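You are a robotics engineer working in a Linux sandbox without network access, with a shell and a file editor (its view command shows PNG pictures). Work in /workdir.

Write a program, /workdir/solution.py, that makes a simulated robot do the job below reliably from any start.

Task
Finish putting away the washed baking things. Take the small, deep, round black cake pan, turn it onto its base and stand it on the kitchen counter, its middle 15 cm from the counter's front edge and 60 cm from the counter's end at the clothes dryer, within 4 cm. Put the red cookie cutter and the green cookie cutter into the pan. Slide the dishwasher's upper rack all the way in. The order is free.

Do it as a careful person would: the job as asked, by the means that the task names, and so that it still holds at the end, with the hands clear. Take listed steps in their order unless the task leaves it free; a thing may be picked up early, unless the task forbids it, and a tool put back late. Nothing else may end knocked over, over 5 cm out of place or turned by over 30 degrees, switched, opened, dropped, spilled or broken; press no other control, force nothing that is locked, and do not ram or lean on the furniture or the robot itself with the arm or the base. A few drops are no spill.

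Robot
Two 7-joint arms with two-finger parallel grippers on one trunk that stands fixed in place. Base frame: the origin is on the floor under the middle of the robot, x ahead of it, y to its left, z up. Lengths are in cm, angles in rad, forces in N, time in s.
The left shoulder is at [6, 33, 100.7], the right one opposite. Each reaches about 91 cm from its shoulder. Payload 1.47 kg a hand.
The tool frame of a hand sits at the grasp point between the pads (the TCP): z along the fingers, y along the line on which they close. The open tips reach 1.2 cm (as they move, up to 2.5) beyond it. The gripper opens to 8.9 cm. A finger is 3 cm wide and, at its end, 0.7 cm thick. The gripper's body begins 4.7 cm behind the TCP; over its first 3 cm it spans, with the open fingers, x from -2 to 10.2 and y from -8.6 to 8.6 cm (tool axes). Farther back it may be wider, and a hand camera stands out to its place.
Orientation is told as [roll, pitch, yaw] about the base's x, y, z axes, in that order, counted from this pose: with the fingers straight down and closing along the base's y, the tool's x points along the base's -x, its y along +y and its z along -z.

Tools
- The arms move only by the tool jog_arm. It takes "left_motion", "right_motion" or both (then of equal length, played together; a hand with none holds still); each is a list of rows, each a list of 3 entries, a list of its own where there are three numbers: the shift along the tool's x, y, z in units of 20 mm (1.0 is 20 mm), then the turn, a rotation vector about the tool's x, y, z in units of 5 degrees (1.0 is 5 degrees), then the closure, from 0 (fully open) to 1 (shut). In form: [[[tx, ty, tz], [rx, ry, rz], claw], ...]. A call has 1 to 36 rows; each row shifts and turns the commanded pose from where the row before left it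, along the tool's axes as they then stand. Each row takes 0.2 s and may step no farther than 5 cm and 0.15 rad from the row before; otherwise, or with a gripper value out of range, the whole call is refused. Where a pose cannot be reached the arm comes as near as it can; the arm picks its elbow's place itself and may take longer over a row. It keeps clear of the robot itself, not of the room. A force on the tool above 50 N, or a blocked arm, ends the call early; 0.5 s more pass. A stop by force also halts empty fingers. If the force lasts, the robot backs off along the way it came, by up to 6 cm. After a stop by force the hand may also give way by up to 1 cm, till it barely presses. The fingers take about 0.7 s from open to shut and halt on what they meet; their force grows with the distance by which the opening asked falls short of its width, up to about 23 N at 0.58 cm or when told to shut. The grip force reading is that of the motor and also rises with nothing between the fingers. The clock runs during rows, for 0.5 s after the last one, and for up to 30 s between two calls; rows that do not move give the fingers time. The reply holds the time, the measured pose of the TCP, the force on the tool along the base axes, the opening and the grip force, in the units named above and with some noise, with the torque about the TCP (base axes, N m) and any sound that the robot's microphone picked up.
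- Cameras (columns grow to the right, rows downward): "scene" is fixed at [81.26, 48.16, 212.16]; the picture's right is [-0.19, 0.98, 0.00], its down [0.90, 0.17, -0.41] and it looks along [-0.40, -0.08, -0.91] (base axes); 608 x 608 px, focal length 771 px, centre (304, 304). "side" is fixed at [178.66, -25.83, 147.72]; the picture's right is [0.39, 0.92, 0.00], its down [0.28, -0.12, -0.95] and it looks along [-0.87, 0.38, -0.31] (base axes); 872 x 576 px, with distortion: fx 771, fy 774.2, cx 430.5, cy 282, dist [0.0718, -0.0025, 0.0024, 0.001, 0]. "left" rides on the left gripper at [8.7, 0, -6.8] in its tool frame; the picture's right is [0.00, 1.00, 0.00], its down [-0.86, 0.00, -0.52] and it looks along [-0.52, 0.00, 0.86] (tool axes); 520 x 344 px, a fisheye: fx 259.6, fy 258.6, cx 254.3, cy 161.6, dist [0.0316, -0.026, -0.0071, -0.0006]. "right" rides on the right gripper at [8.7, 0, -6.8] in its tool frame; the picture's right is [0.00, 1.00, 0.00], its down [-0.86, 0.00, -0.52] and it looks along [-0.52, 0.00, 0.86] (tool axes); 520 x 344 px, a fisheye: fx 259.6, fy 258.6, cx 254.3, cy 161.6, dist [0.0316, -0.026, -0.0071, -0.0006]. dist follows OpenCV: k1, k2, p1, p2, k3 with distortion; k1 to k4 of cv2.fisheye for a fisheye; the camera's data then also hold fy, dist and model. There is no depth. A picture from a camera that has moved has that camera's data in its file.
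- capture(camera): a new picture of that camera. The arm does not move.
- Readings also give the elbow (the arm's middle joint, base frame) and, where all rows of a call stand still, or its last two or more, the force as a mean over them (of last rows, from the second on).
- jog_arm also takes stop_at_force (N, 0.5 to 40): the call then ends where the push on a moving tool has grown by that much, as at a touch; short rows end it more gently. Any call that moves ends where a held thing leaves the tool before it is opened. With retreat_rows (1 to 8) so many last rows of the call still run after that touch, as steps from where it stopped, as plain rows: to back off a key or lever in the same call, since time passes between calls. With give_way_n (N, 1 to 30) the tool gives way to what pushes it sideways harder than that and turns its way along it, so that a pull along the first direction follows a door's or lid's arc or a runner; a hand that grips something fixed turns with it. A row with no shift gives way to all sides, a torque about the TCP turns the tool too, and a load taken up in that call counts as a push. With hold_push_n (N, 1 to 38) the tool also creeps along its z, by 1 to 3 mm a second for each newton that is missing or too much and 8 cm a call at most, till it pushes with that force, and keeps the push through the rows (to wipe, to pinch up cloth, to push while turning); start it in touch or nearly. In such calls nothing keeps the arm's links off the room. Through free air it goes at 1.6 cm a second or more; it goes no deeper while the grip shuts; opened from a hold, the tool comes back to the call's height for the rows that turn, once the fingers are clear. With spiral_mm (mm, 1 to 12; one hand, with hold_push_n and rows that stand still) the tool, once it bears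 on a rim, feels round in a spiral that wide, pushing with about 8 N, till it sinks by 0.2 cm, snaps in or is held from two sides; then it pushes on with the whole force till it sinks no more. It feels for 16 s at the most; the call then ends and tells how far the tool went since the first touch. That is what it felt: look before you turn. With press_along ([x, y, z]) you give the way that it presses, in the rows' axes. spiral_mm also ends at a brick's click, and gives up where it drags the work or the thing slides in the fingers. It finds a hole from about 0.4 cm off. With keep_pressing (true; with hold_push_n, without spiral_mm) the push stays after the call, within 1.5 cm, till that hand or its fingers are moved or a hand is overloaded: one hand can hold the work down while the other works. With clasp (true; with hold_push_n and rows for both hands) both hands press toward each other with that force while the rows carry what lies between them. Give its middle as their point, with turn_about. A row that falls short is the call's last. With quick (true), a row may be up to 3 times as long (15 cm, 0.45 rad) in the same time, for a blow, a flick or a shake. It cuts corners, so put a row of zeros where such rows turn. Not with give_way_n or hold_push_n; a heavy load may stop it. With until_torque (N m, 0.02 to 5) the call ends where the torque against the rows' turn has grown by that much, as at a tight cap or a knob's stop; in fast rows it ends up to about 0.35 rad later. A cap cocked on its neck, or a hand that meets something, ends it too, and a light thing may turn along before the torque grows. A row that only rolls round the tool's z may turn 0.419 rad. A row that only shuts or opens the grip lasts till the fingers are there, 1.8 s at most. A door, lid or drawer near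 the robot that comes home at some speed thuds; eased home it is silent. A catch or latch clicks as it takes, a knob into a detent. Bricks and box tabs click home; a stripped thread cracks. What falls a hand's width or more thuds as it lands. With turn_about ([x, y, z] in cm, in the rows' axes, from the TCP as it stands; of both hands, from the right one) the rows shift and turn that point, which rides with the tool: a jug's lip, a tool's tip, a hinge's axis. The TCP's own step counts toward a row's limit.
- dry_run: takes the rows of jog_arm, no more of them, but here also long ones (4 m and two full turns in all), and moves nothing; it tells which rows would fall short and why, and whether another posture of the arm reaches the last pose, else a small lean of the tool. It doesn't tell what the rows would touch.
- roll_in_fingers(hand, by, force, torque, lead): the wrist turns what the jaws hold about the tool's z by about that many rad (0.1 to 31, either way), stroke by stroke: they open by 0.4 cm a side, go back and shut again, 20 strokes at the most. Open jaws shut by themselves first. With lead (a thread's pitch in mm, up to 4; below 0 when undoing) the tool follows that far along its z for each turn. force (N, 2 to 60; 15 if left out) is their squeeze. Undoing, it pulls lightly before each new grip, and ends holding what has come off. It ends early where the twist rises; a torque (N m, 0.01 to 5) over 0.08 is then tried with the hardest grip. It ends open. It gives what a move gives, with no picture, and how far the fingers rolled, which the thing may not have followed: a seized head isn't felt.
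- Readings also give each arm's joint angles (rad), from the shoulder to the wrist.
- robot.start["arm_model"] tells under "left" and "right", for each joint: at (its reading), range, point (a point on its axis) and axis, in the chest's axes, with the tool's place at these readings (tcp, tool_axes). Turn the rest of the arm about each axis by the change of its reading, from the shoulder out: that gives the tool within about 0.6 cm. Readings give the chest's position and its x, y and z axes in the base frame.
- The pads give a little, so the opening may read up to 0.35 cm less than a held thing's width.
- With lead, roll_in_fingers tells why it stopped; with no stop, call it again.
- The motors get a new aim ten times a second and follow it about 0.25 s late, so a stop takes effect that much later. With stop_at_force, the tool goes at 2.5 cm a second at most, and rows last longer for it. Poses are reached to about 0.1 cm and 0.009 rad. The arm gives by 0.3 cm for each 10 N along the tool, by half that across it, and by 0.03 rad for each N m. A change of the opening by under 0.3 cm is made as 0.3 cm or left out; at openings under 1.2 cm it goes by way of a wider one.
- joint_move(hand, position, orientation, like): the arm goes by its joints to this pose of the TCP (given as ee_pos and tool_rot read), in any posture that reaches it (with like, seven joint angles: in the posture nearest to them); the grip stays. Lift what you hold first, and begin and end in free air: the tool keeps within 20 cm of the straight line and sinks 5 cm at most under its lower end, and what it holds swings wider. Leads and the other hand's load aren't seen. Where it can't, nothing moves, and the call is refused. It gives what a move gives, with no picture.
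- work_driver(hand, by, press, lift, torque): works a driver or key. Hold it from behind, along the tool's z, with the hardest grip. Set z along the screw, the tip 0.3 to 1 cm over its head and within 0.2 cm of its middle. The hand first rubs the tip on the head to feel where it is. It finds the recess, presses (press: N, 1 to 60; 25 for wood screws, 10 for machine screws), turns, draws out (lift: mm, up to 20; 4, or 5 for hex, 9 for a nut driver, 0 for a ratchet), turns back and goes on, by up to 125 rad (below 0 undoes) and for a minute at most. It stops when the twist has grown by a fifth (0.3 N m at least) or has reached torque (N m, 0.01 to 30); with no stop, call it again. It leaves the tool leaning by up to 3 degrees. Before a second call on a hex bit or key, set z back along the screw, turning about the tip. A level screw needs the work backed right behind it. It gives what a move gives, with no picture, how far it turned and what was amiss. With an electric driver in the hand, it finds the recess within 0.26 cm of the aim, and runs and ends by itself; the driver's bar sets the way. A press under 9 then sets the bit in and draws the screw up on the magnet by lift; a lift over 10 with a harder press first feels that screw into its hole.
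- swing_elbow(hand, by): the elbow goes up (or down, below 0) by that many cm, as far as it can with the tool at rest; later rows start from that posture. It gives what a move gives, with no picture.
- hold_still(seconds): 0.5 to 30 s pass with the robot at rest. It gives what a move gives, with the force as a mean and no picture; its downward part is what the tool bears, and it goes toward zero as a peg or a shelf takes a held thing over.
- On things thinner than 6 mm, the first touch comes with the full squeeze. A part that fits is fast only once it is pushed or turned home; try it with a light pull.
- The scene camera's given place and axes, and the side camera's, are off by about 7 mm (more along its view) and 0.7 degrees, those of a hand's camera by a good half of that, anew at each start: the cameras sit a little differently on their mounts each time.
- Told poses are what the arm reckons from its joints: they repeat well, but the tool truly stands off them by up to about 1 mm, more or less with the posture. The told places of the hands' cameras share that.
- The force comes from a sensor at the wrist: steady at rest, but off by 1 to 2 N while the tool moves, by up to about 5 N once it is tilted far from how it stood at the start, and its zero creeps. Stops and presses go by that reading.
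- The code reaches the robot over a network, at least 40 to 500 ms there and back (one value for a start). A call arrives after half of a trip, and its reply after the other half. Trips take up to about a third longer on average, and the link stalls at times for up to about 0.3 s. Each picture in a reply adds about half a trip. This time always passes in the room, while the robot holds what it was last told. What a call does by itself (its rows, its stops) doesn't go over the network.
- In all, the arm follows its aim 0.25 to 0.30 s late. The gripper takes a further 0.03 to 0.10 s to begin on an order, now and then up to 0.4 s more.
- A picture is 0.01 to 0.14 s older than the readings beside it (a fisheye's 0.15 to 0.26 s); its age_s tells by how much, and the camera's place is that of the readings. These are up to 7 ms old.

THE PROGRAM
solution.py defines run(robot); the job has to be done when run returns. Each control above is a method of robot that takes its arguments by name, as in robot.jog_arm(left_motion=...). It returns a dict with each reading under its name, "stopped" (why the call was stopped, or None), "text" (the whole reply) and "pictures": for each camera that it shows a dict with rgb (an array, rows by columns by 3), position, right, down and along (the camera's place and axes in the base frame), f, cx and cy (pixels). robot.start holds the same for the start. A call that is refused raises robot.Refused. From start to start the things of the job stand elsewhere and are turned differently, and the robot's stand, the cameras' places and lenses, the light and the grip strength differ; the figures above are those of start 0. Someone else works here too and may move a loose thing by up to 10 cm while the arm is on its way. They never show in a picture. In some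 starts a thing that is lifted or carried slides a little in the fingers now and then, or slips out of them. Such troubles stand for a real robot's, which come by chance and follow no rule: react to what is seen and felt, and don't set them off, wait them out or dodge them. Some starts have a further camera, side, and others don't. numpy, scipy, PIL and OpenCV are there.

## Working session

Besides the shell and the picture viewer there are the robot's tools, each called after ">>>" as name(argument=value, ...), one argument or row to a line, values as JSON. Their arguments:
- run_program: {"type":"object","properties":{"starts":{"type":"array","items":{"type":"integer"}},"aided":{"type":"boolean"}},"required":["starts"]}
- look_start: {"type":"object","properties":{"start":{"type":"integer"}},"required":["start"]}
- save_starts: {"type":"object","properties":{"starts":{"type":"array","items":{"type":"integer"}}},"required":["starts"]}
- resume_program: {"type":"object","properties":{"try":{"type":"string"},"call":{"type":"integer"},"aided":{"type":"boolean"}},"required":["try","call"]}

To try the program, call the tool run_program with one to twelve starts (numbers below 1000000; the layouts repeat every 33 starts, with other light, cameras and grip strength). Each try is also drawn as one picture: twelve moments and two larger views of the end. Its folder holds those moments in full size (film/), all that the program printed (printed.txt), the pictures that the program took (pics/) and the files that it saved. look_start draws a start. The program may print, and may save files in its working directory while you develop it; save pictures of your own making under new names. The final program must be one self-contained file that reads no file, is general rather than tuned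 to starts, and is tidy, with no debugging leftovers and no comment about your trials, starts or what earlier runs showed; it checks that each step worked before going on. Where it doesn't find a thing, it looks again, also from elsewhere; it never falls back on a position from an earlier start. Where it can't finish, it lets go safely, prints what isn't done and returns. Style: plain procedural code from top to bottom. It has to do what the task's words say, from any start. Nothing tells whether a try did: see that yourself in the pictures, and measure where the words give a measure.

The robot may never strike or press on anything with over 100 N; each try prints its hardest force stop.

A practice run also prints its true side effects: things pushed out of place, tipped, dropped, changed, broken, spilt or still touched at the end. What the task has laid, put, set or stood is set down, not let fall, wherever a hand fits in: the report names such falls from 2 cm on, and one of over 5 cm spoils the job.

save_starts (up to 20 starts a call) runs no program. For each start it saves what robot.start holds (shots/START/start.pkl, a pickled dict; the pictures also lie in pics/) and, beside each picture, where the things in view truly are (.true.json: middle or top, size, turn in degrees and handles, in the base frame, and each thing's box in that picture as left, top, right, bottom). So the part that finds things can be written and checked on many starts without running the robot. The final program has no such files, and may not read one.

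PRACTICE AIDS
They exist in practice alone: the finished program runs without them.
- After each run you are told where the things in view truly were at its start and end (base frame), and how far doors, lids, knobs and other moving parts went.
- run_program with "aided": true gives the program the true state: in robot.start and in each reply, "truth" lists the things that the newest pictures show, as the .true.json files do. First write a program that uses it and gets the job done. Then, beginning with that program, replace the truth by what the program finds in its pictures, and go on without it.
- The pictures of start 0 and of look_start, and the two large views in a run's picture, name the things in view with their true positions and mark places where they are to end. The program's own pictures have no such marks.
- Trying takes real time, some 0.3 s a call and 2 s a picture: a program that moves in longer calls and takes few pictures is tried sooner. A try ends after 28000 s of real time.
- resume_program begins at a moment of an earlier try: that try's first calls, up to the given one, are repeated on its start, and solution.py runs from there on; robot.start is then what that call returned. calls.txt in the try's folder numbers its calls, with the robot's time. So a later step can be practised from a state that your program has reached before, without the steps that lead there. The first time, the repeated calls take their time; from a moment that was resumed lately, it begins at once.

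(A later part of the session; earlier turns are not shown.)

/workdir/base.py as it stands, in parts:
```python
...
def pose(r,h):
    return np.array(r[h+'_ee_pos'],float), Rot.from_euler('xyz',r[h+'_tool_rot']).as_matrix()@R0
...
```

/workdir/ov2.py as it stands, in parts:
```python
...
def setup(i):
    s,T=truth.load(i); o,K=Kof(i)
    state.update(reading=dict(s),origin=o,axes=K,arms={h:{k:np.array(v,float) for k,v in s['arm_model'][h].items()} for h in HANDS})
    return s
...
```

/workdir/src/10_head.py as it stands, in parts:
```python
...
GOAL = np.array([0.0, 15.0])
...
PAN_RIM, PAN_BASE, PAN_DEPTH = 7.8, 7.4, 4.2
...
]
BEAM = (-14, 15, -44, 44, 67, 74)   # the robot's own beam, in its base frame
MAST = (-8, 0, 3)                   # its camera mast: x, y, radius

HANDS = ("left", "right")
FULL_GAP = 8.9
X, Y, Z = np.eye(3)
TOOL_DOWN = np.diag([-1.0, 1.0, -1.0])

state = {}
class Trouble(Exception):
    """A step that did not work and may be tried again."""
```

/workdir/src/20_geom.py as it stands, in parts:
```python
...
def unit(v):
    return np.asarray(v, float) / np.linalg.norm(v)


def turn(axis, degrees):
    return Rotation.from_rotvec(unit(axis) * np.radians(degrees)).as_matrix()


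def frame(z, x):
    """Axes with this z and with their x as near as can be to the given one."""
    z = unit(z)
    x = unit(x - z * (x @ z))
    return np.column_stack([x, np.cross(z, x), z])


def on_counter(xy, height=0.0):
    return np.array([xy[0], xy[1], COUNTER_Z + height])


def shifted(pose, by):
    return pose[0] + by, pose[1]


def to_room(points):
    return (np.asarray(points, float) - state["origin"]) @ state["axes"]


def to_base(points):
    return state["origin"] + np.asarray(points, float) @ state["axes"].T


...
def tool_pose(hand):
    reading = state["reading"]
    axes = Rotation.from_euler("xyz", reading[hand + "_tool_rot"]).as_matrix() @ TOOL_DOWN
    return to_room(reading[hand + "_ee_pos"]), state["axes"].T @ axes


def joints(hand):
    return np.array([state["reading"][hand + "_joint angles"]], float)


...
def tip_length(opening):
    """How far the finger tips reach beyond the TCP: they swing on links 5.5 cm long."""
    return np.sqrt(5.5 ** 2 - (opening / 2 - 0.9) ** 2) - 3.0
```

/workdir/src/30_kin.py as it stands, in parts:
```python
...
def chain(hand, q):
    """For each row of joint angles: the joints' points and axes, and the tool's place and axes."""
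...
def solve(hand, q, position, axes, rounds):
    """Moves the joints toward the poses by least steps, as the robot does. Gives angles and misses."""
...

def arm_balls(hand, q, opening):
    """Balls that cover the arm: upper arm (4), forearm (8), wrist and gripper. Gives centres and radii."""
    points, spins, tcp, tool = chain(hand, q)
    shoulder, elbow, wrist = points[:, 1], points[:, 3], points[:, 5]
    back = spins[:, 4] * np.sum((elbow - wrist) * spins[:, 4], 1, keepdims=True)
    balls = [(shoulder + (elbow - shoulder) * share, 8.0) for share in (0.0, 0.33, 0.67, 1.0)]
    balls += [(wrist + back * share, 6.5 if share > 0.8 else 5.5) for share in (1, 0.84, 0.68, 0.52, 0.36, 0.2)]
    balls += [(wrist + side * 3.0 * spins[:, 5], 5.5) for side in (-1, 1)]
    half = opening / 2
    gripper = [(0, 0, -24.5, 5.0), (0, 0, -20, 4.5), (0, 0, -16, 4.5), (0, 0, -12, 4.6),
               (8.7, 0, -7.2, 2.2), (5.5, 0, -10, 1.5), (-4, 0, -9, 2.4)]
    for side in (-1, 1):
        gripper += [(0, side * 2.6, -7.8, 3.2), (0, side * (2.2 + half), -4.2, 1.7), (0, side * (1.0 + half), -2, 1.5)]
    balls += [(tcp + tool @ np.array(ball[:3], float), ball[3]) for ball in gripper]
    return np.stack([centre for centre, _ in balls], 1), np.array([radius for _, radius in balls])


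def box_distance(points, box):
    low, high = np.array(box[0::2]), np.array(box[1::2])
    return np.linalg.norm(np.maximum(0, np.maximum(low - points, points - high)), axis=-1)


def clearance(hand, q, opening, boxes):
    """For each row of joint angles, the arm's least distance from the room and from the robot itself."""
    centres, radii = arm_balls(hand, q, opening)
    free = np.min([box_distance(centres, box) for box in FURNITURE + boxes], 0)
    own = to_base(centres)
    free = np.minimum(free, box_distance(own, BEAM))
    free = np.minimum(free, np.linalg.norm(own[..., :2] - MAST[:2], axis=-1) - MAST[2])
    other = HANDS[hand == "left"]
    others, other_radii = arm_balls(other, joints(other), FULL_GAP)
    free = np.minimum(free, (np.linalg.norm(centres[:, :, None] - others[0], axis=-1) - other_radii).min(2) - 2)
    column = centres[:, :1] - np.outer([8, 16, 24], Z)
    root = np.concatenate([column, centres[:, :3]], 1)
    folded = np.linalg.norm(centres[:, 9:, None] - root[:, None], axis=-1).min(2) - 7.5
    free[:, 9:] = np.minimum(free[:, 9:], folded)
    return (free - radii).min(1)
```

View /workdir/v/a.png

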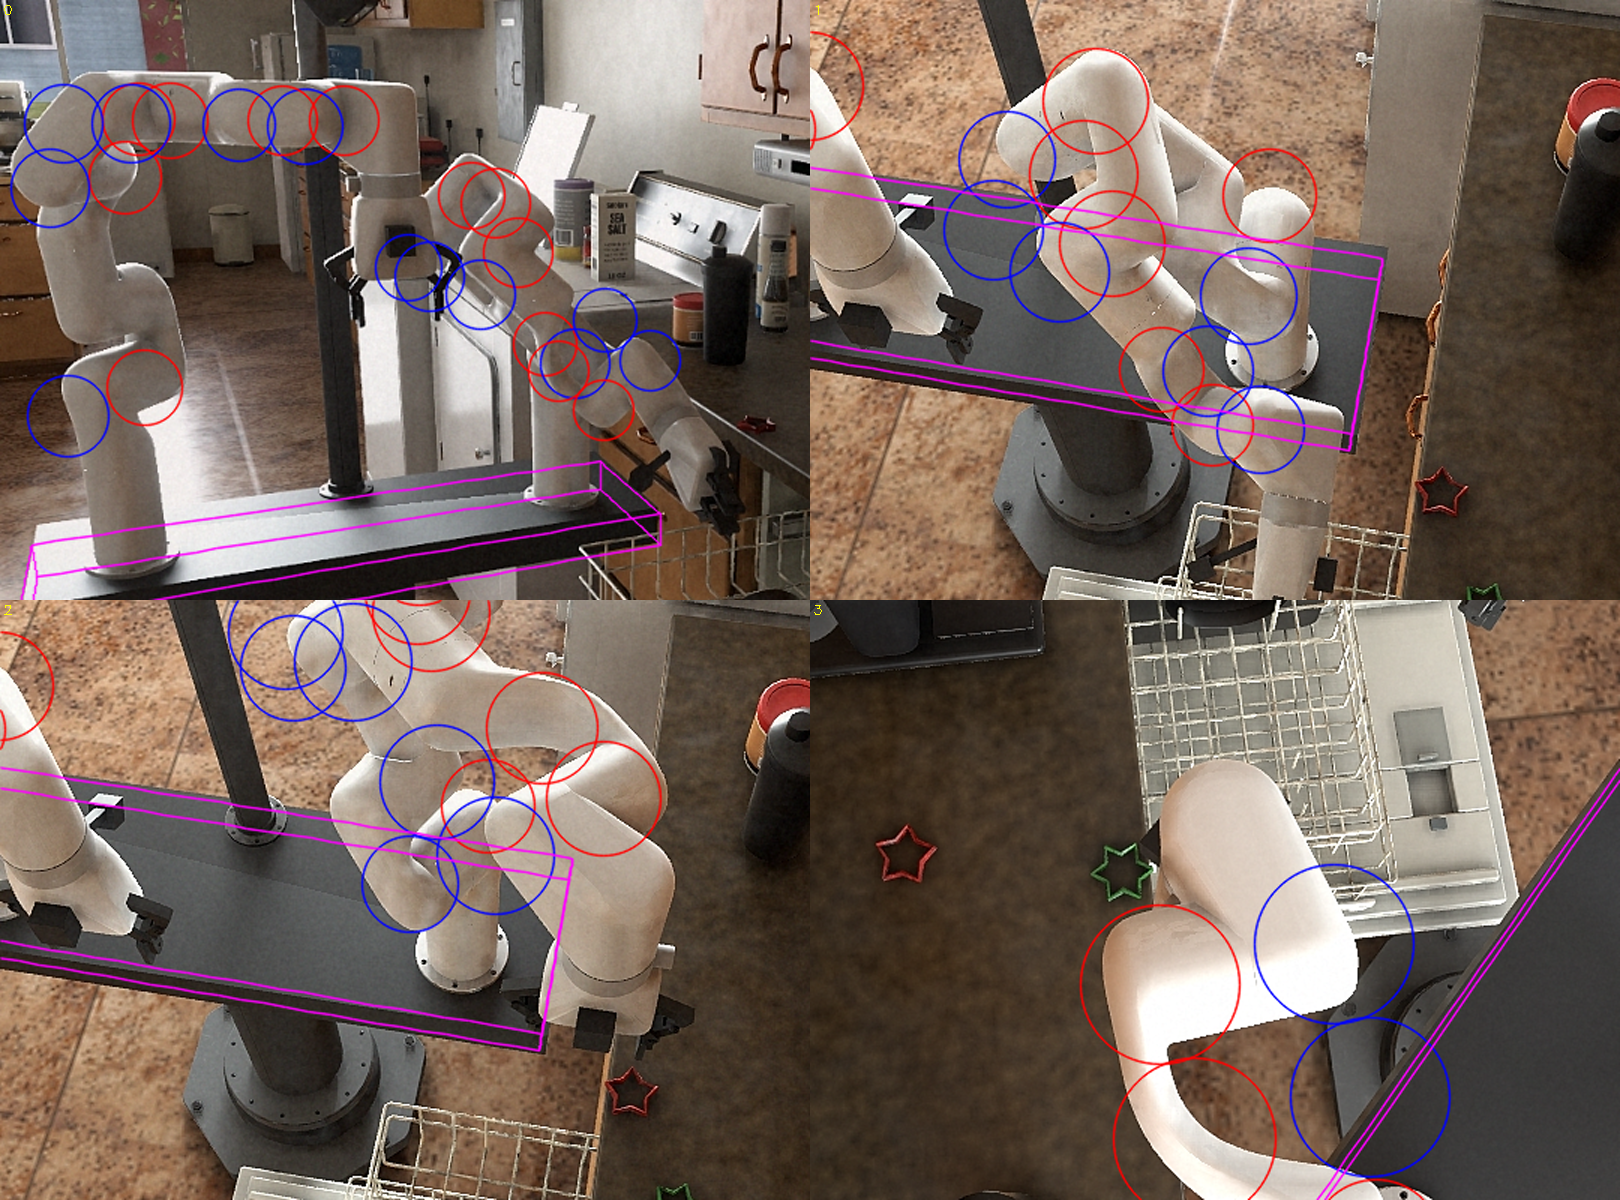

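```bash
cd /workdir; python3 - <<'E'
import re
s=open('src/10_head.py').read()
s=s.replace("BEAM = (-14, 15, -44, 44, 67, 74)   #","BEAM = (-14, 15, -48, 48, 68, 74)   #").replace("MAST = (-8, 0, 3) ","MAST = (-9, 0, 3) ")
open('src/10_head.py','w').write(s)
s=open('src/30_kin.py').read()
a=s.index('def arm_balls'); b=s.index('def box_distance')
s=s[:a]+'''def arm_balls(hand, q, opening):
    """Centres and radii of balls that cover the arm: 3 on the upper arm, then elbow, forearm and hand."""
    points, spins, tcp, tool = chain(hand, q)
    shoulder, elbow, wrist = points[:, 1], points[:, 3], points[:, 5]
    back = spins[:, 4] * np.sum((elbow - wrist) * spins[:, 4], 1, keepdims=True)
    balls = [(shoulder + (elbow - shoulder) * share, 8.0) for share in (0.0, 0.33, 0.67)]
    for side in (-1, 1):
        balls += [(elbow + side * 6 * spins[:, 3], 7.0), (wrist + 0.85 * back + side * 5 * spins[:, 3], 7.0)]
    balls += [(wrist + 0.65 * back, 6.5), (wrist + 0.45 * back, 5.5)]
    for side in (-1, 1):
        balls += [(wrist + 0.24 * back + side * 3.5 * spins[:, 5], 4.5), (wrist + side * 4.7 * spins[:, 5], 4.8)]
    half = opening / 2
    gripper = [(0, 0, -24.5, 5.0), (0, 0, -20, 4.5), (0, 0, -16, 4.5), (0, 0, -12, 4.6),
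               (8.7, 0, -7.5, 2.3), (5.5, 0, -10.5, 1.5), (-4, 0, -9.5, 2.5)]
    for side in (-1, 1):
        gripper += [(0, side * 2.6, -7.8, 3.2), (0, side * (2.6 + half), -4.6, 1.7), (0, side * (1.0 + half), -2, 1.5)]
    balls += [(tcp + tool @ np.array(ball[:3], float), ball[3]) for ball in gripper]
    return np.stack([centre for centre, _ in balls], 1), np.array([radius for _, radius in balls])


'''+s[b:]
s=s.replace("centres[:, 9:, None]","centres[:, 10:, None]").replace("free[:, 9:] = np.minimum(free[:, 9:], folded)","free[:, 10:] = np.minimum(free[:, 10:], folded)")
s+='''def postures(hand):
    """The arm's joint angles as they are, and others with the elbow high, to search from."""
    side = 1 if hand == "left" else -1
    others = [[base, -0.2, swing, 1.7, wrist, bend, roll]
              for base, swing in ((-0.7 * side, 0.2 * side), (0.7 * side, -0.2 * side))
              for wrist, bend in ((0, 1.4), (-1.6, 0.9), (1.6, 0.9), (0, -0.6)) for roll in (-2.0, 0.0, 2.0)]
    return np.concatenate([joints(hand), others])


def plan(options, opening, boxes, from_here=False):
    """Rates options (hand, cost, poses to pass in straight lines) by reach and clearance.

    Gives those that work as (cost, hand, joint angles at the first pose, poses), the best first.
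    With from_here the way begins at the arm's present posture.
    """
    rated = []
    for hand in HANDS:
        own = [option for option in options if option[0] == hand]
        if not own:
            continue
        ways = [[tool_pose(hand)] * from_here + list(poses) for _, _, poses in own]
        seeds = joints(hand) if from_here else postures(hand)
        which = np.repeat(np.arange(len(own)), len(seeds))
        places = np.array([[pose[0] for pose in way] for way in ways])[which]
        axes = np.array([[pose[1] for pose in way] for way in ways])[which]
        q, miss = solve(hand, np.tile(seeds, (len(own), 1)), places[:, 0], axes[:, 0], 25)
        first, least, slack = q, np.full(len(q), 99.0), np.full(len(q), 99.0)
        low, high = state["arms"][hand]["range"].T
        low = np.where(np.arange(7) == 3, ELBOW_STRAIGHT, low)
        steps = [(0, 0.0)] * (not from_here)
        for leg in range(1, places.shape[1]):
            length = np.linalg.norm(places[:, leg] - places[:, leg - 1], axis=1).max()
            angle = Rotation.from_matrix(axes[:, leg] @ axes[:, leg - 1].transpose(0, 2, 1)).magnitude().max()
            count = int(max(length / 3, angle / 0.15)) + 1
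            steps += [(leg, left / count) for left in range(count - 1, -1, -1)]
        for leg, left in steps:
            twist = Rotation.from_matrix(axes[:, leg - 1] @ axes[:, leg].transpose(0, 2, 1)).as_rotvec()
            before = q
            q, miss = solve(hand, q, places[:, leg] + left * (places[:, leg - 1] - places[:, leg]),
                            Rotation.from_rotvec(left * twist).as_matrix() @ axes[:, leg], 4)
            least = np.minimum(least, clearance(hand, q, opening, boxes))
            slack = np.minimum(slack, np.minimum(q - low, high - q).min(1))
            keep = (miss < 0.2) & (least > 0.7) & (slack > 0.03) & (np.abs(q - before).max(1) < 0.6)
            q, first, least, slack, which, places, axes = (a[keep] for a in (q, first, least, slack, which, places, axes))
            if not len(q):
                break
        if len(q):
            elbow = chain(hand, first)[0][:, 3, 2] - state["reading"]["chest position"][2]
            costs = (np.maximum(0, 4 - least) + 8 * np.maximum(0, 0.35 - slack) + 0.1 * np.maximum(0, 10 - elbow)
                     + 0.15 * np.abs(first - joints(hand)).sum(1))
            rated += [(own[k][1] + cost, hand, start, own[k][2]) for k, cost, start in zip(which, costs, first)]
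    return sorted(rated, key=lambda entry: entry[0])


def route(hand, target, boxes):
    """Joint angles to pass on a clear way to the target angles, or None."""
    here, opening = joints(hand)[0], gap(hand)
    low, high = state["arms"][hand]["range"].T
    ends = clearance(hand, np.array([here, target]), opening, boxes)
    random = np.random.default_rng(0)
    for spread, count in ((0.0, 1), (0.3, 100), (0.7, 200), (1.2, 200)):
        stops = np.linspace(here, target, 4) + np.zeros((count, 1, 1))
        stops[:, 1:3] += spread * (random.normal(size=(count, 1, 7)) + 0.3 * random.normal(size=(count, 2, 7)))
        stops[:, 1:3] = np.clip(stops[:, 1:3], low + 0.05, high - 0.05)
        lengths = np.linalg.norm(np.diff(stops, axis=1), axis=2)
        dense = np.linspace(stops[:, :-1], stops[:, 1:], int(lengths.max() / 0.15) + 3, axis=2).reshape(count, -1, 7)
        free = clearance(hand, dense.reshape(-1, 7), opening, boxes).reshape(count, -1)
        need = np.minimum(ends[0] - 0.3 + 4 * np.linalg.norm(dense - here, axis=2),
                          ends[1] - 0.3 + 4 * np.linalg.norm(dense - target, axis=2))
        clear = (free > np.minimum(need, 4.0)).all(1)
        if clear.any():
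            best = stops[clear][lengths[clear].sum(1).argmin()]
            return best[1:] if spread else best[-1:]
    return None


'''
open('src/30_kin.py','w').write(s)
s=open('src/10_head.py').read()
s=s.replace("FULL_GAP = 8.9\n","FULL_GAP = 8.9\nELBOW_STRAIGHT = 0.5\n")
open('src/10_head.py','w').write(s)
E
cat > t_plan.py <<'E'
from ov2 import *
import time
RACK=(12.5,64.5,-27,0,64,76.5)
def pan_grip(c,n,r,side,yaw=0,depth=0.7):
    w=unit(-PAN_DEPTH*n+(PAN_BASE-PAN_RIM)*r)
    R=frame(w,side*np.cross(r,n)); R=R@turn(Y,yaw)
    return c+n*PAN_DEPTH/2+r*(PAN_RIM-.1)+w*depth,R
def parked(h):
    side=1 if h=='left' else -1
    return [(h,0,[(to_room([6+30*np.cos(a),side*(33+30*np.sin(a)),122]),state['axes'].T@turn(Z,np.degrees(side*a)+side*60)@TOOL_DOWN)]) for a in (0.3,)]
for i in (0,7,1,2,3,4,12,15,19):
    setup(i)
    c=np.array([46.4,-13.05,73.3]); n=unit([-.996,0,.087]); r=unit(Z-n*n[2])
    print('== start',i,to_room([0,0,0]).round())
    for h in HANDS:
        oth=HANDS[h=='left']; keep=state['reading'][oth+'_joint angles']
        pk=plan(parked(oth),8.9,[RACK])
        if pk: state['reading'][oth+'_joint angles']=pk[0][2]
        else: print('nopark')
        t=time.time(); opts=[]
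        for side in(-1,1):
          for yaw in (0,-20,20):
            for az in (0,-45,45,-90,90):
                g=pan_grip(c,n,r,side,yaw); 
                e=pan_grip(on_counter(GOAL,2.1),Z,turn(Z,az)@X,side,yaw)
                m=pan_grip(np.array([25,-12,98.]),Z,X,side,yaw)
                opts.append((h,abs(yaw)/10+abs(az)/90,[(g[0]-8*g[1][:,2]+2*Z,g[1]),(g[0]-5*g[1][:,2],g[1]),g,shifted(g,12*Z),m,shifted(e,5*Z),e],(side,yaw,az)))
        tag={id(o[2]):o[3] for o in opts}
        res=plan([o[:3] for o in opts],2.5,[RACK])
        print(h,'pan',len(res),round(time.time()-t,1),[(round(x[0],1),tag[id(x[3])],x[2].round(1).tolist()) for x in res[:1]])
        t=time.time(); opts=[]
        for u in (22,30,38,46,54):
          for yaw in (-40,-20,0,20,40):
            for pitch in (10,25):
              for roll in (-35,0,35):
                R=frame(turn(Z,-yaw)@turn(X,-pitch)@Y,-Z)@turn(Z,roll)
                a=np.array([u,-30.5,76])-2.45*R[:,2]
                opts.append((h,abs(yaw)/20+abs(roll)/50+abs(u-38)/20,[(a,R),(a+40.5*Y,R)],(u,yaw,pitch,roll)))
        tag={id(o[2]):o[3] for o in opts}
        res=plan([o[:3] for o in opts],0,[])
        print(h,'rack',len(res),round(time.time()-t,1),[(round(x[0],1),tag[id(x[3])],x[2].round(1).tolist()) for x in res[:1]])
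        state['reading'][oth+'_joint angles']=keep
E
python3 t_plan.py
```

```text
== start 0 [-17. -54.   0.]
left pan 0 0.2 []
left rack 522 2.0 [(np.float64(2.8), (30, 0, 10, -35), [0.6, 1.0, 0.2, 1.6, -1.0, 1.9, 0.3])]
right pan 0 0.2 []
right rack 0 1.3 []
== start 7 [-17. -54.   0.]
left pan 0 0.1 []
left rack 0 0.6 []
right pan 0 0.2 []
right rack 290 1.4 [(np.float64(2.4), (38, 0, 10, 0), [-1.2, 0.7, -0.6, 2.7, 1.4, 1.8, -0.2])]
== start 1 [-12. -49.   0.]
left pan 0 0.2 []
left rack 87 1.1 [(np.float64(3.9), (22, 0, 10, 0), [1.3, 1.3, 0.2, 1.1, -1.1, 1.9, -0.6])]
right pan 0 0.2 []
right rack 394 1.9 [(np.float64(2.4), (38, 0, 10, -35), [0.3, 0.6, -0.5, 2.7, 2.2, 1.7, -0.5])]
== start 2 [-17. -54.   0.]
left pan 0 0.2 []
left rack 77 1.1 [(np.float64(3.9), (22, 0, 10, 35), [1.3, 1.3, 0.1, 1.0, -1.1, 1.8, -1.3])]
right pan 0 0.2 []
right rack 170 2.0 [(np.float64(2.5), (38, 0, 10, -35), [0.4, 0.7, -0.5, 2.5, 2.3, 1.6, -0.4])]
== start 3 [-12. -54.   0.]
left pan 0 0.2 []
left rack 125 1.2 [(np.float64(3.3), (22, 0, 10, 35), [1.3, 1.2, 0.1, 1.3, -1.1, 1.8, -1.2])]
right pan 0 0.2 []
right rack 264 2.1 [(np.float64(2.4), (38, 0, 10, -35), [0.2, 0.6, -0.3, 2.6, 2.3, 1.5, -0.5])]
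== start 4 [-17. -49.   0.]
left pan 0 0.2 []
left rack 77 1.0 [(np.float64(4.5), (30, 20, 10, 35), [1.3, 1.3, 0.0, 0.9, -1.3, 1.6, -1.4])]
right pan 0 0.2 []
right rack 329 1.9 [(np.float64(2.5), (38, 0, 10, -35), [0.2, 0.7, -0.5, 2.5, 2.1, 1.6, -0.5])]
== start 12 [-22. -49.   0.]
left pan 0 0.2 []
left rack 36 0.9 [(np.float64(4.7), (22, 20, 10, 0), [1.3, 1.2, 0.0, 1.2, -1.3, 1.6, -0.7])]
right pan 0 0.2 []
right rack 294 2.3 [(np.float64(2.5), (38, 0, 10, -35), [0.3, 0.8, -0.6, 2.4, 2.2, 1.7, -0.3])]
== start 15 [ -7. -49.   0.]
left pan 0 0.2 []
left rack 125 1.2 [(np.float64(3.6), (30, 0, 10, 35), [1.3, 1.4, 0.1, 0.8, -1.1, 1.9, -1.4])]
right pan 0 0.2 []
right rack 412 2.0 [(np.float64(2.4), (38, 0, 10, -35), [-0.4, 0.5, 0.1, 2.7, 2.1, 1.4, -0.8])]
== start 19 [ -7. -59.   0.]
left pan 0 0.2 []
left rack 204 1.5 [(np.float64(2.8), (30, 0, 10, 35), [1.3, 1.2, -0.1, 1.3, -1.1, 1.7, -1.3])]
right pan 0 0.2 []
right rack 93 2.1 [(np.float64(4.7), (30, 0, 10, -35), [0.5, 0.5, -0.1, 2.7, 2.8, 1.5, -0.6])]
```

```bash
cd /workdir; python3 - <<'E'
s=open('t_plan.py').read()
s=s.replace("RACK=(12.5,64.5,-27,0,64,76.5)","RACKS=[(12.5,64.5,-27,0,63,68),(12.5,64.5,-27,-26,63,76.3),(12.5,13.5,-27,0,63,76.3),(63.5,64.5,-27,0,63,76.3)]").replace("[RACK]","RACKS")
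s=s[:s.index("        t=time.time(); opts=[]\n        for u in")]+"        state['reading'][oth+'_joint angles']=keep\n"
s=s.replace("for x in res[:1]]","for x in res[:1]], sorted({tag[id(x[3])][:2] for x in res})")
open('t_plan2.py','w').write(s)
E
python3 t_plan2.py
```

```text
== start 0 [-17. -54.   0.]
left pan 14 0.3 [(np.float64(3.9), (1, -20, 0), [0.5, 0.3, -0.4, 2.7, -2.7, 1.2, 1.5])] [(1, -20)]
right pan 0 0.2 [] []
== start 7 [-17. -54.   0.]
left pan 0 0.2 [] []
right pan 96 0.6 [(np.float64(2.7), (-1, 0, 0), [-0.4, 0.4, 0.4, 2.5, -1.6, 1.6, 1.3])] [(-1, 0), (-1, 20)]
== start 1 [-12. -49.   0.]
left pan 11 0.3 [(np.float64(3.8), (1, -20, 0), [0.8, 0.7, 0.0, 1.9, -2.7, 0.9, 1.2])] [(1, -20)]
right pan 0 0.5 [] []
== start 2 [-17. -54.   0.]
left pan 0 0.3 [] []
right pan 0 0.5 [] []
== start 3 [-12. -54.   0.]
left pan 4 0.3 [(np.float64(6.1), (1, -20, 0), [-0.0, 0.9, 0.8, 1.9, -2.9, 1.0, 0.8])] [(1, -20)]
right pan 0 0.5 [] []
== start 4 [-17. -49.   0.]
left pan 0 0.3 [] []
right pan 0 0.5 [] []
== start 12 [-22. -49.   0.]
left pan 0 0.3 [] []
right pan 0 0.5 [] []
== start 15 [ -7. -49.   0.]
left pan 6 0.3 [(np.float64(4.3), (1, -20, 0), [0.6, 0.6, 0.2, 2.1, -2.7, 1.0, 1.2])] [(1, -20)]
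right pan 0 0.5 [] []
== start 19 [ -7. -59.   0.]
left pan 16 0.3 [(np.float64(3.3), (-1, 0, 0), [0.6, 0.6, -0.2, 2.1, 2.7, 1.0, -1.2])] [(-1, 0)]
right pan 0 0.4 [] []
```

```bash
cd /workdir; cat > t_plan3.py <<'E'
from ov2 import *
import time,sys
RACKS=[(12.5,64.5,-27,0,63,68),(12.5,64.5,-27,-26,63,76.3),(12.5,13.5,-27,0,63,76.3),(63.5,64.5,-27,0,63,76.3)]
def pan_grip(c,n,r,side,yaw=0,depth=0.7):
    w=unit(-PAN_DEPTH*n+(PAN_BASE-PAN_RIM)*r)
    R=frame(turn(r,yaw)@w,side*np.cross(r,n))
    R=frame(w,side*np.cross(r,n))@turn(Y,yaw*side)
    return c+n*PAN_DEPTH/2+r*(PAN_RIM-.1)+w*depth,R
def parked(h):
    side=1 if h=='left' else -1
    return [(h,0,[(to_room([6+30*np.cos(a),side*(33+30*np.sin(a)),122]),state['axes'].T@turn(Z,np.degrees(side*a)+side*60)@TOOL_DOWN)]) for a in (0.3,)]
if __name__=='__main__':
  for i in (0,7,1,2,3,4,12,15,19):
    setup(i)
    c=np.array([46.4,-13.05,73.3]); n=unit([-.996,0,.087]); r0=unit(Z-n*n[2])
    print('== start',i,to_room([0,0,0]).round())
    for h in (['right'] if i==7 else ['left']):
        oth=HANDS[h=='left']; keep=state['reading'][oth+'_joint angles']
        pk=plan(parked(oth),8.9,RACKS)
        if pk: state['reading'][oth+'_joint angles']=pk[0][2]
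        t=time.time(); opts=[]
        for side in(-1,1):
         for phi in (-30,-15,0,15,30,45):
          r=turn(n,phi)@r0
          for yaw in (0,-15,15,-30,30):
            for az in (0,):
                g=pan_grip(c,n,r,side,yaw); 
                e=pan_grip(on_counter(GOAL,2.1),Z,turn(Z,az)@X,side,yaw)
                m=pan_grip(np.array([22,-12,98.]),Z,X,side,yaw)
                way=[(g[0]-5*g[1][:,2],g[1]),g,shifted(g,10*Z),m,shifted(e,5*Z),e]
                opts.append((h,0,way[:int(sys.argv[1])],(side,phi,yaw)))
        tag={id(o[2]):o[3] for o in opts}
        res=plan([o[:3] for o in opts],2.5,RACKS)
        best={}
        for x in res: best.setdefault(tag[id(x[3])],x)
        for k,x in list(best.items())[:6]: print('   ',k,round(x[0],1),x[2].round(1).tolist(),x[3][0][1][:,2].round(2))
        print(len(best))
E
python3 t_plan3.py 6
```

```text
== start 0 [-17. -54.   0.]
    (1, 15, -30) 1.6 [-0.4, 0.4, 0.5, 2.5, -2.5, 1.1, 1.4] [ 0.84  0.46 -0.28]
    (1, 30, -30) 1.7 [-0.4, 0.3, 0.3, 2.5, -2.7, 0.8, 1.7] [ 0.83  0.39 -0.39]
    (1, 0, -30) 1.9 [-0.3, 0.5, 0.4, 2.5, -2.5, 1.4, 1.2] [ 0.85  0.5  -0.16]
    (-1, 30, -30) 2.0 [-2.3, -0.9, 2.3, 2.5, 0.3, -1.0, 2.7] [ 0.83  0.39 -0.39]
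    (1, 45, -30) 2.1 [0.2, 0.7, -0.4, 2.5, 0.1, -1.1, -0.7] [ 0.82  0.3  -0.49]
    (-1, 45, -30) 3.3 [0.4, 0.7, -0.5, 2.5, 0.1, -1.0, 2.6] [ 0.82  0.3  -0.49]
8
== start 7 [-17. -54.   0.]
    (-1, -15, 0) 1.0 [-0.5, 0.4, 0.4, 2.5, -1.7, 1.5, 1.6] [ 0.98  0.02 -0.18]
    (-1, -30, 0) 1.1 [-0.8, 0.5, 0.7, 2.6, -1.8, 1.7, 1.9] [ 0.98  0.05 -0.17]
    (-1, 0, -15) 1.1 [-0.3, 0.3, 0.2, 2.7, -1.9, 1.4, 1.5] [ 0.95  0.26 -0.17]
    (-1, 15, -30) 1.4 [-0.6, 0.2, 0.3, 2.8, -2.3, 1.2, 1.3] [ 0.84  0.46 -0.28]
    (-1, -15, -15) 1.7 [-0.5, 0.4, 0.4, 2.7, -2.0, 1.6, 1.8] [ 0.96  0.27 -0.11]
    (-1, 0, -30) 1.7 [-0.0, 0.3, -0.2, 2.8, -2.3, 1.4, 1.7] [ 0.85  0.5  -0.16]
19
== start 1 [-12. -49.   0.]
    (-1, -30, 15) 1.3 [0.9, 0.8, -0.3, 1.8, 2.7, 0.8, -1.6] [ 0.94 -0.18 -0.29]
    (1, 45, -30) 1.6 [0.9, 1.0, -0.3, 1.8, 0.3, -0.6, -0.8] [ 0.82  0.3  -0.49]
    (1, 15, -30) 2.0 [0.9, 0.8, -0.1, 1.7, -2.4, 0.7, 1.3] [ 0.84  0.46 -0.28]
    (1, 30, -30) 2.1 [0.8, 0.8, -0.1, 1.6, -2.4, 0.5, 1.5] [ 0.83  0.39 -0.39]
    (1, 0, -30) 2.2 [0.9, 0.8, -0.0, 1.7, -2.4, 0.9, 1.1] [ 0.85  0.5  -0.16]
    (-1, -15, 15) 3.0 [0.8, 0.8, -0.2, 1.8, 2.6, 0.9, -1.3] [ 0.94 -0.23 -0.24]
11
== start 2 [-17. -54.   0.]
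    (1, 45, -30) 1.9 [0.7, 1.1, -0.1, 1.4, 0.4, -0.4, -1.1] [ 0.82  0.3  -0.49]
    (1, 15, -30) 2.5 [0.9, 1.0, -0.3, 1.4, -2.3, 0.5, 1.3] [ 0.84  0.46 -0.28]
    (1, 30, -30) 2.5 [0.8, 1.1, -0.0, 1.3, 0.7, -0.6, -1.6] [ 0.83  0.39 -0.39]
    (1, 0, -30) 2.7 [0.9, 1.0, -0.2, 1.4, -2.4, 0.7, 1.1] [ 0.85  0.5  -0.16]
    (-1, 30, -30) 2.8 [0.8, 1.1, -0.1, 1.3, 0.7, -0.6, 1.6] [ 0.83  0.39 -0.39]
    (-1, 45, -30) 4.0 [0.7, 1.1, -0.1, 1.4, 0.4, -0.5, 2.0] [ 0.82  0.3  -0.49]
7
== start 3 [-12. -54.   0.]
    (1, 45, -30) 1.7 [0.8, 1.0, -0.4, 1.7, 0.1, -0.6, -0.6] [ 0.82  0.3  -0.49]
    (-1, -30, 15) 1.7 [0.6, 0.8, -0.1, 1.7, 2.5, 0.7, -1.6] [ 0.94 -0.18 -0.29]
    (1, 30, -30) 1.7 [0.6, 1.0, 0.2, 1.6, 0.6, -0.8, -1.6] [ 0.83  0.39 -0.39]
    (1, 15, -30) 2.1 [0.8, 0.8, -0.1, 1.6, -2.5, 0.6, 1.4] [ 0.84  0.46 -0.28]
    (1, 0, -30) 2.3 [0.8, 0.8, -0.1, 1.7, -2.5, 0.9, 1.2] [ 0.85  0.5  -0.16]
    (-1, 30, -30) 2.4 [0.7, 1.0, -0.0, 1.7, 0.5, -0.7, 1.7] [ 0.83  0.39 -0.39]
8
== start 4 [-17. -49.   0.]
    (1, 45, -30) 2.1 [0.9, 1.1, -0.3, 1.5, 0.3, -0.4, -0.8] [ 0.82  0.3  -0.49]
    (1, 15, -30) 2.7 [0.9, 1.0, -0.2, 1.4, -2.2, 0.5, 1.2] [ 0.84  0.46 -0.28]
    (1, 30, -30) 2.8 [0.9, 1.0, -0.4, 1.3, -2.3, 0.3, 1.5] [ 0.83  0.39 -0.39]
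    (1, 0, -30) 2.9 [0.9, 1.0, -0.1, 1.4, -2.3, 0.8, 1.0] [ 0.85  0.5  -0.16]
    (-1, 45, -30) 4.3 [0.8, 1.1, 0.0, 1.4, 0.7, -0.5, 1.8] [ 0.82  0.3  -0.49]
    (-1, 30, -30) 4.4 [-1.8, -1.3, 2.3, 1.5, 0.2, -0.4, 2.7] [ 0.83  0.39 -0.39]
7
== start 12 [-22. -49.   0.]
0
== start 15 [ -7. -49.   0.]
    (-1, -30, 15) 1.3 [0.9, 0.7, -0.3, 2.0, 2.7, 0.9, -1.6] [ 0.94 -0.18 -0.29]
    (1, 45, -30) 1.7 [0.9, 0.8, -0.2, 2.0, 0.3, -0.7, -0.9] [ 0.82  0.3  -0.49]
    (1, 15, -30) 2.1 [0.8, 0.7, -0.1, 1.9, -2.4, 0.8, 1.4] [ 0.84  0.46 -0.28]
    (1, 30, -30) 2.2 [0.7, 0.6, 0.0, 1.9, -2.5, 0.6, 1.6] [ 0.83  0.39 -0.39]
    (1, 0, -30) 2.3 [0.9, 0.7, 0.0, 1.9, -2.4, 1.0, 1.2] [ 0.85  0.5  -0.16]
    (-1, 30, -30) 3.0 [1.3, 1.0, -0.7, 2.0, 0.4, -0.7, 2.4] [ 0.83  0.39 -0.39]
9
== start 19 [ -7. -59.   0.]
    (-1, -30, 15) 1.3 [0.7, 0.7, -0.3, 1.9, 2.4, 0.9, -1.5] [ 0.94 -0.18 -0.29]
    (1, 45, -30) 1.7 [0.8, 0.9, -0.4, 1.9, -0.2, -0.7, -0.4] [ 0.82  0.3  -0.49]
    (1, 30, -30) 1.9 [0.5, 0.9, 0.2, 1.9, 0.3, -0.9, -1.5] [ 0.83  0.39 -0.39]
    (1, 0, -30) 2.3 [0.8, 0.7, -0.1, 1.9, -2.6, 0.9, 1.3] [ 0.85  0.5  -0.16]
    (-1, 30, -30) 2.4 [0.4, 0.9, 0.2, 1.9, 0.4, -0.9, 1.6] [ 0.83  0.39 -0.39]
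    (-1, -15, 15) 3.0 [0.6, 0.8, -0.3, 1.9, 2.4, 1.0, -1.2] [ 0.94 -0.23 -0.24]
9
```

```bash
cd /workdir; cat > src/40_move.py <<'E'
# ---------------------------------------------------------------- moving

def obstacles():
    """Boxes for what can change its place: the rack and the pan."""
    boxes = []
    if state["rack"] is not None:
        (left, right), front = RACK_SIDES, state["rack"]
        boxes += [(left, right, front, 60, 63, 68), (left, right, front - 0.5, front + 0.5, 63, RACK_TOP + 0.3)]
        boxes += [(side - 0.5, side + 0.5, front, 60, 63, RACK_TOP + 0.3) for side in RACK_SIDES]
    return boxes


def pan_box():
    if state["pan"] is None:
        return []
    centre, axis = state["pan"]
    half = PAN_RIM * np.sqrt(np.maximum(0, 1 - axis ** 2)) + PAN_DEPTH / 2 * np.abs(axis)
    return [np.column_stack([centre - half, centre + half]).ravel()]


def rows_through(hand, poses, opening, pace):
    """Rows for straight lines from the tool's pose through the poses, in steps of up to pace cm."""
    place, axes = tool_pose(hand)
    closure = float(np.clip(1 - opening / FULL_GAP, 0, 1))
    rows = []
    for next_place, next_axes in poses:
        twist = Rotation.from_matrix(axes.T @ next_axes).as_rotvec()
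        count = int(max(np.linalg.norm(next_place - place) / pace, np.linalg.norm(twist) / min(0.05 * pace, 0.14))) + 1
        for _ in range(count):
            rows.append([(axes.T @ (next_place - place) / count / 2).tolist(), (np.degrees(twist) / count / 5).tolist(), closure])
            axes = axes @ Rotation.from_rotvec(twist / count).as_matrix()
        place = next_place
    return rows


def jog(hand, rows, **limits):
    """Plays the rows. Gives the reason if they were stopped early."""
    for first in range(0, len(rows), 36):
        state["reading"] = state["robot"].jog_arm(**{hand + "_motion": rows[first:first + 36]}, **limits)
        debug('jog', hand, len(rows), limits)
        if state["reading"]["stopped"]:
            return state["reading"]["stopped"]
    return None


def glide(hand, poses, pace=3.0, **limits):
    """Moves through the poses with the grip as it is, and checks that the tool arrives."""
    stopped = jog(hand, rows_through(hand, poses, state["opening"][hand], pace), **limits)
    if stopped:
        raise Trouble(f"the {hand} arm was stopped: {stopped}")
    if np.linalg.norm(tool_pose(hand)[0] - poses[-1][0]) > 1.0:
        raise Trouble(f"the {hand} hand fell short")


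def touch(hand, pose, force, pace=0.4):
    """Moves toward the pose until the tool meets something. Tells whether it did."""
    return bool(jog(hand, rows_through(hand, [pose], state["opening"][hand], pace), stop_at_force=force))


def grip(hand, opening):
    state["opening"][hand] = opening
    closure = float(np.clip(1 - opening / FULL_GAP, 0, 1))
    jog(hand, [[[0, 0, 0], [0, 0, 0], closure]] * 2)


def swing(hand, stops):
    """Takes the arm through these joint angles in short hops."""
    for stop in stops:
        here = joints(hand)[0]
        hops = np.linspace(here, stop, int(np.abs(stop - here).max() / 0.7) + 2)[1:]
        _, _, places, axes = chain(hand, hops)
        for q, place, tool in zip(hops, places, axes):
            angles = Rotation.from_matrix(state["axes"] @ tool @ TOOL_DOWN).as_euler("xyz")
            try:
                state["reading"] = state["robot"].joint_move(
                    hand=hand, position=to_base(place).tolist(), orientation=angles.tolist(), like=q.tolist())
            except state["robot"].Refused as refusal:
                raise Trouble(f"a move of the {hand} arm was refused: {refusal}")
            debug('swing', hand, q.round(2), (joints(hand)[0] - q).round(2))
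            if state["reading"]["stopped"]:
                raise Trouble(f"the {hand} arm was stopped: {state['reading']['stopped']}")


def go_to_best(options, opening, boxes, purpose):
    """Takes an empty hand to the first pose of the best option. Gives the hand and the option's poses."""
    for cost, hand, start, poses in plan(options, opening, boxes)[:12]:
        stops = route(hand, start, obstacles() + pan_box())
        if stops is not None:
            debug('plan', purpose, hand, round(cost, 2), len(stops), poses[0][0].round(1), poses[0][1][:, 2].round(2), poses[0][1][:, 0].round(2))
            swing(hand, stops)
            grip(hand, opening)
            return hand, poses
    raise Trouble(f"no arm has a clear way to {purpose}")


def park(hand):
    """Lifts a hand out of the way, at its own side of the robot."""
    side = 1 if hand == "left" else -1
    shoulder = chain(hand, joints(hand))[0][0, 1]
    options = []
    for outward in (0, 20, 40, 60):
        away = state["axes"].T @ turn(Z, side * outward) @ X
        options.append((hand, -outward / 20, [(shoulder + 30 * away + 22 * Z, frame(-Z, turn(Z, side * 90) @ away))]))
    go_to_best(options, state["opening"][hand], obstacles(), "its resting place")


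E
cat > src/60_task.py <<'E'
# ---------------------------------------------------------------- the pan

def carried(pose, pan, target, spin=0.0):
    """The tool's pose that brings the pan, held at this pose, level to the target, spun by so many degrees."""
    centre, axis = pan
    level = turn(Z, spin) @ Rotation.align_vectors([Z], [axis])[0].as_matrix()
    return target + level @ (pose[0] - centre), level @ pose[1]


def rim_grip(pan, radial, slant, side):
    """The pose that pinches the pan's wall in this direction, slanted within the wall's plane."""
    centre, axis = pan
    wall = unit((PAN_BASE - PAN_RIM) * radial - PAN_DEPTH * axis)
    axes = frame(wall, side * np.cross(radial, axis)) @ turn(Y, side * slant)
    rim = centre + axis * PAN_DEPTH / 2 + radial * (PAN_RIM - 0.1)
    corner = 1.3 * np.cos(np.radians(slant)) + 1.4 * abs(np.sin(np.radians(slant)))
    return rim + wall * (3.2 - corner) - 1.2 * axes[:, 2], axes


def pan_way(pan, grasp, spin):
    """Poses from the grasp on: lifted, level at the counter's height, over the goal and on it."""
    centre = pan[0]
    goal = on_counter(GOAL, PAN_DEPTH / 2)
    in_rack = centre[2] < COUNTER_Z
    lifted = shifted(grasp, (RACK_TOP + PAN_RIM + 1 - centre[2] if in_rack else 3) * Z)
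    level = np.array([centre[0] - 22, min(centre[1], -12), goal[2] + 5]) if in_rack else centre + 3 * Z
    return [lifted, carried(grasp, pan, level), carried(grasp, pan, goal + 3 * Z, spin), carried(grasp, pan, goal, spin)]


def stand_pan():
    pan = state["pan"]
    axis = pan[1]
    on_edge = axis[2] < 0.5
    top = frame(axis, Z if on_edge else X)[:, 0]
    options, choices = [], {}
    for clock in range(-30, 46, 15) if on_edge else range(0, 360, 30):
        for slant in (0, -15, 15, -30, 30, -45):
            for side in (-1, 1):
                for spin in (0, -30, 30):
                    radial = turn(axis, clock) @ top
                    grasp = rim_grip(pan, radial, slant, side)
                    poses = [shifted(grasp, -9 * grasp[1][:, 2]), grasp] + pan_way(pan, grasp, spin)
                    choices[id(poses)] = radial, slant, side, spin
                    options += [(hand, (slant / 25) ** 2 + on_edge * (clock / 50) ** 2 + abs(spin) / 100, poses) for hand in HANDS]
    hand, poses = go_to_best(options, 3.4, obstacles(), "the pan")
    radial, slant, side, spin = choices[id(poses)]
    debug('choice', radial.round(2), slant, side, spin)
    pan = state["pan"] = look_at_pan(hand)
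    grasp = rim_grip(pan, frame(pan[1], radial)[:, 0], slant, side)
    glide(hand, [shifted(grasp, -4 * grasp[1][:, 2])])
    shot(hand)
    touch(hand, grasp, 4)
    grip(hand, 0)
    shot(hand)
    way = pan_way(pan, grasp, spin)
    glide(hand, way[:1], 1.2)
    shot(hand)
    glide(hand, way[1:2], 2)
    shot(hand)
    glide(hand, way[2:3], 2)
    shot(hand)
    touch(hand, shifted(way[3], -1.0 * Z), 4)
    shot(hand)
    grip(hand, 2.4)
    place = tool_pose(hand)
    glide(hand, [shifted(place, -4 * place[1][:, 2]), shifted(place, -4 * place[1][:, 2] + 8 * Z)], 1.5)
    state["pan"] = on_counter(GOAL, PAN_DEPTH / 2), Z
    shot(hand)
    return hand


# ---------------------------------------------------------------- the cutters

CUTTER_GAP = 7.4


def low_pose(xy, axes, height):
    """The pose with the finger tips' lowest corner at this height over the counter, round a cutter at xy."""
    lean = axes[2, 0]
    middle = tip_length(4.4) * axes[:, 2] - 1.1 * np.clip(lean / 0.4, -1, 1) * axes[:, 0]
    place = on_counter(xy) - middle
    place[2] = COUNTER_Z + height - tip_length(4.4) * axes[2, 2] + 1.3 * abs(lean)
    return place, axes


def pick_cutter(colour, target):
    xy, heading = state["cutters"][colour]
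    options = []
    for yaw in range(0, 360, 30 if colour == "green" else 36):
        for lean in (0, -15, 15, -30, 30, -42, 42):
            axes = turn(Z, heading + 90 + yaw) @ TOOL_DOWN @ turn(Y, lean)
            low = low_pose(xy, axes, 0.3)
            over = low_pose(target, axes, 8)
            poses = [shifted(low, -9 * axes[:, 2]), low, shifted(low, 7.7 * Z), over]
            options += [(hand, (lean / 20) ** 2 + 0.7 * (colour == "green" and yaw % 60 == 0), poses) for hand in HANDS]
    hand, poses = go_to_best(options, CUTTER_GAP, obstacles(), f"the {colour} cutter")
    shot(hand)
    new = look_at_cutter(hand, colour)
    debug('moved', new[0] - xy)
    low = low_pose(new[0], poses[1][1], 0.3)
    glide(hand, [shifted(low, 3 * Z)])
    touch(hand, shifted(low, -1.5 * Z), 4)
    debug('touch at', tool_pose(hand)[0] - low[0])
    glide(hand, [shifted(tool_pose(hand), (0.25 + tip_length(4.4) - tip_length(CUTTER_GAP)) * Z)], 0.5)
    grip(hand, 0)
    shot(hand)
    glide(hand, [shifted(low, 7.7 * Z)], 1.5)
    shot(hand)
    return hand


def drop_cutter(hand, colour, xy):
    axes = tool_pose(hand)[1]
    glide(hand, [low_pose(xy, axes, 8)], 2.5)
    shot(hand)
    glide(hand, [low_pose(xy, axes, 2.5)], 2)
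    touch(hand, low_pose(xy, axes, -0.8), 4)
    grip(hand, gap(hand) + 1.0)
    glide(hand, [low_pose(xy, axes, 10)], 2)
    shot(hand)


# ---------------------------------------------------------------- the rack

def push_rack():
    front = state["rack"]
    options = []
    for along in (22, 30, 38, 46, 54):
        for yaw in (0, -20, 20):
            for roll in (0, -30, 30):
                axes = frame(turn(Z, yaw) @ turn(X, -10) @ Y, -Z) @ turn(Z, roll)
                place = np.array([along, front - 5, RACK_TOP]) - tip_length(0) * axes[:, 2]
                poses = [(place, axes), (place + (RACK_SHUT - front + 5) * Y, axes)]
                options += [(hand, abs(yaw) / 15 + abs(roll) / 30 + abs(along - 38) / 20, poses) for hand in HANDS]
    hand, poses = go_to_best(options, 0.0, [], "the rack")
    shot(hand)
    start = poses[0]
    for d in (10, 20, 30, 36, 39, 40, 41, 42, 43):
        if touch(hand, shifted(start, d * Y), 25, 0.5): break
    shot(hand)
    glide(hand, [shifted(poses[1], -20 * Y)])
    shot(hand)


E
cat > src/50_truth.py <<'E'
def debug(*a):
    r = state["reading"]
    extra = ''
    if a[0] in ('jog', 'swing'):
        h = a[1]
        extra = f"t={r['clock']} p={tool_pose(h)[0].round(2)} F={np.round(np.array(r[h+'_wrist_force'])@state['axes'],1)} M={np.round(np.array(r[h+'_moment'])@state['axes'],2)} w={r[h+'_grip_width']} g={r[h+'_grasp_force']} q={np.round(r[h+'_joint angles'],2)} stop={r['stopped']} " + ' | '.join(l for l in r['text'].split('\n') if not any(l.startswith(k) for k in ('clock', 'left_', 'right_', 'chest', 'left joints', 'right joints', 'truth')))
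    print(*a, extra)


def shot(camera):
    r = state["robot"].capture(camera=camera)
    state['n'] = state.get('n', 0) + 1
    if 'truth' in r:
        state['truth'] = r['truth']
        debug('shot', state['n'], [(t['name'][:5], to_room(t['centre']).round(1).tolist(), t['tilt'], t['yaw']) for t in r['truth'] if t['name'] in ('cake pan', 'cookie mold')])
    import pickle
    pickle.dump(dict(pic=r['pictures'][camera], camera=camera, truth=r.get('truth'), reading={k: v for k, v in state['reading'].items() if k != 'pictures'}, origin=state['origin'], axes=state['axes']), open(f"shot_{state['n']:03d}.pkl", 'wb'))
    return r['pictures'][camera]


def look_at_pan(hand):
    shot(hand)
    t = [t for t in state['truth'] if t['name'] == 'cake pan'][0]
    return to_room(t['centre']), unit([-np.sin(np.radians(t['tilt'])), 0, np.cos(np.radians(t['tilt']))])


def look_at_cutter(hand, colour):
    ts = [t for t in state['truth'] if t['name'] == 'cookie mold']
    t = min(ts, key=lambda t: np.linalg.norm(to_room(t['centre'])[:2] - state['cutters'][colour][0]))
    return to_room(t['centre'])[:2], t['yaw'] - np.degrees(np.arctan2(state['axes'][1, 0], state['axes'][0, 0]))


def run(robot):
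    r = robot.start
    t = [t for t in r['truth'] if t['name'] == 'upper dishwasher rack'][0]
    v = -unit(t['axis']); u = np.array([v[1], -v[0], 0])
    o = np.array(t['centre']) - 38.6 * u + 2.8 * v; o[2] = 0
    state.update(robot=robot, reading=r, origin=o, axes=np.column_stack([u, v, Z]), opening={h: FULL_GAP for h in HANDS},
                 arms={h: {k: np.array(v, float) for k, v in r['arm_model'][h].items()} for h in HANDS}, rack=-26.5,
                 pan=(np.array([46.4, -13.05, 73.3]), unit([-.996, 0, .087])))
    ts = [t for t in r['truth'] if t['name'] == 'cookie mold']
    state['cutters'] = {c: (to_room(t['centre'])[:2], t['yaw'] - np.degrees(np.arctan2(u[1], u[0]))) for c, t in zip(COLOURS, ts)}
    try:
        for h in HANDS: park(h)
        shot('scene')
        hand = stand_pan()
        park(hand)
        for k, c in enumerate(COLOURS):
            hand = pick_cutter(c, GOAL)
            d = unit(np.cross(tool_pose(hand)[1][:, 1], Z))[:2] if k == 0 else -d
            drop_cutter(hand, c, GOAL + 3 * d)
            park(hand)
        push_rack()
        shot('scene')
    except Trouble as e:
        print('TROUBLE', e)
E
cat src/{10_head,20_geom,30_kin,40_move,60_task,50_truth}.py > solution.py
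```

```text
(no output)
```

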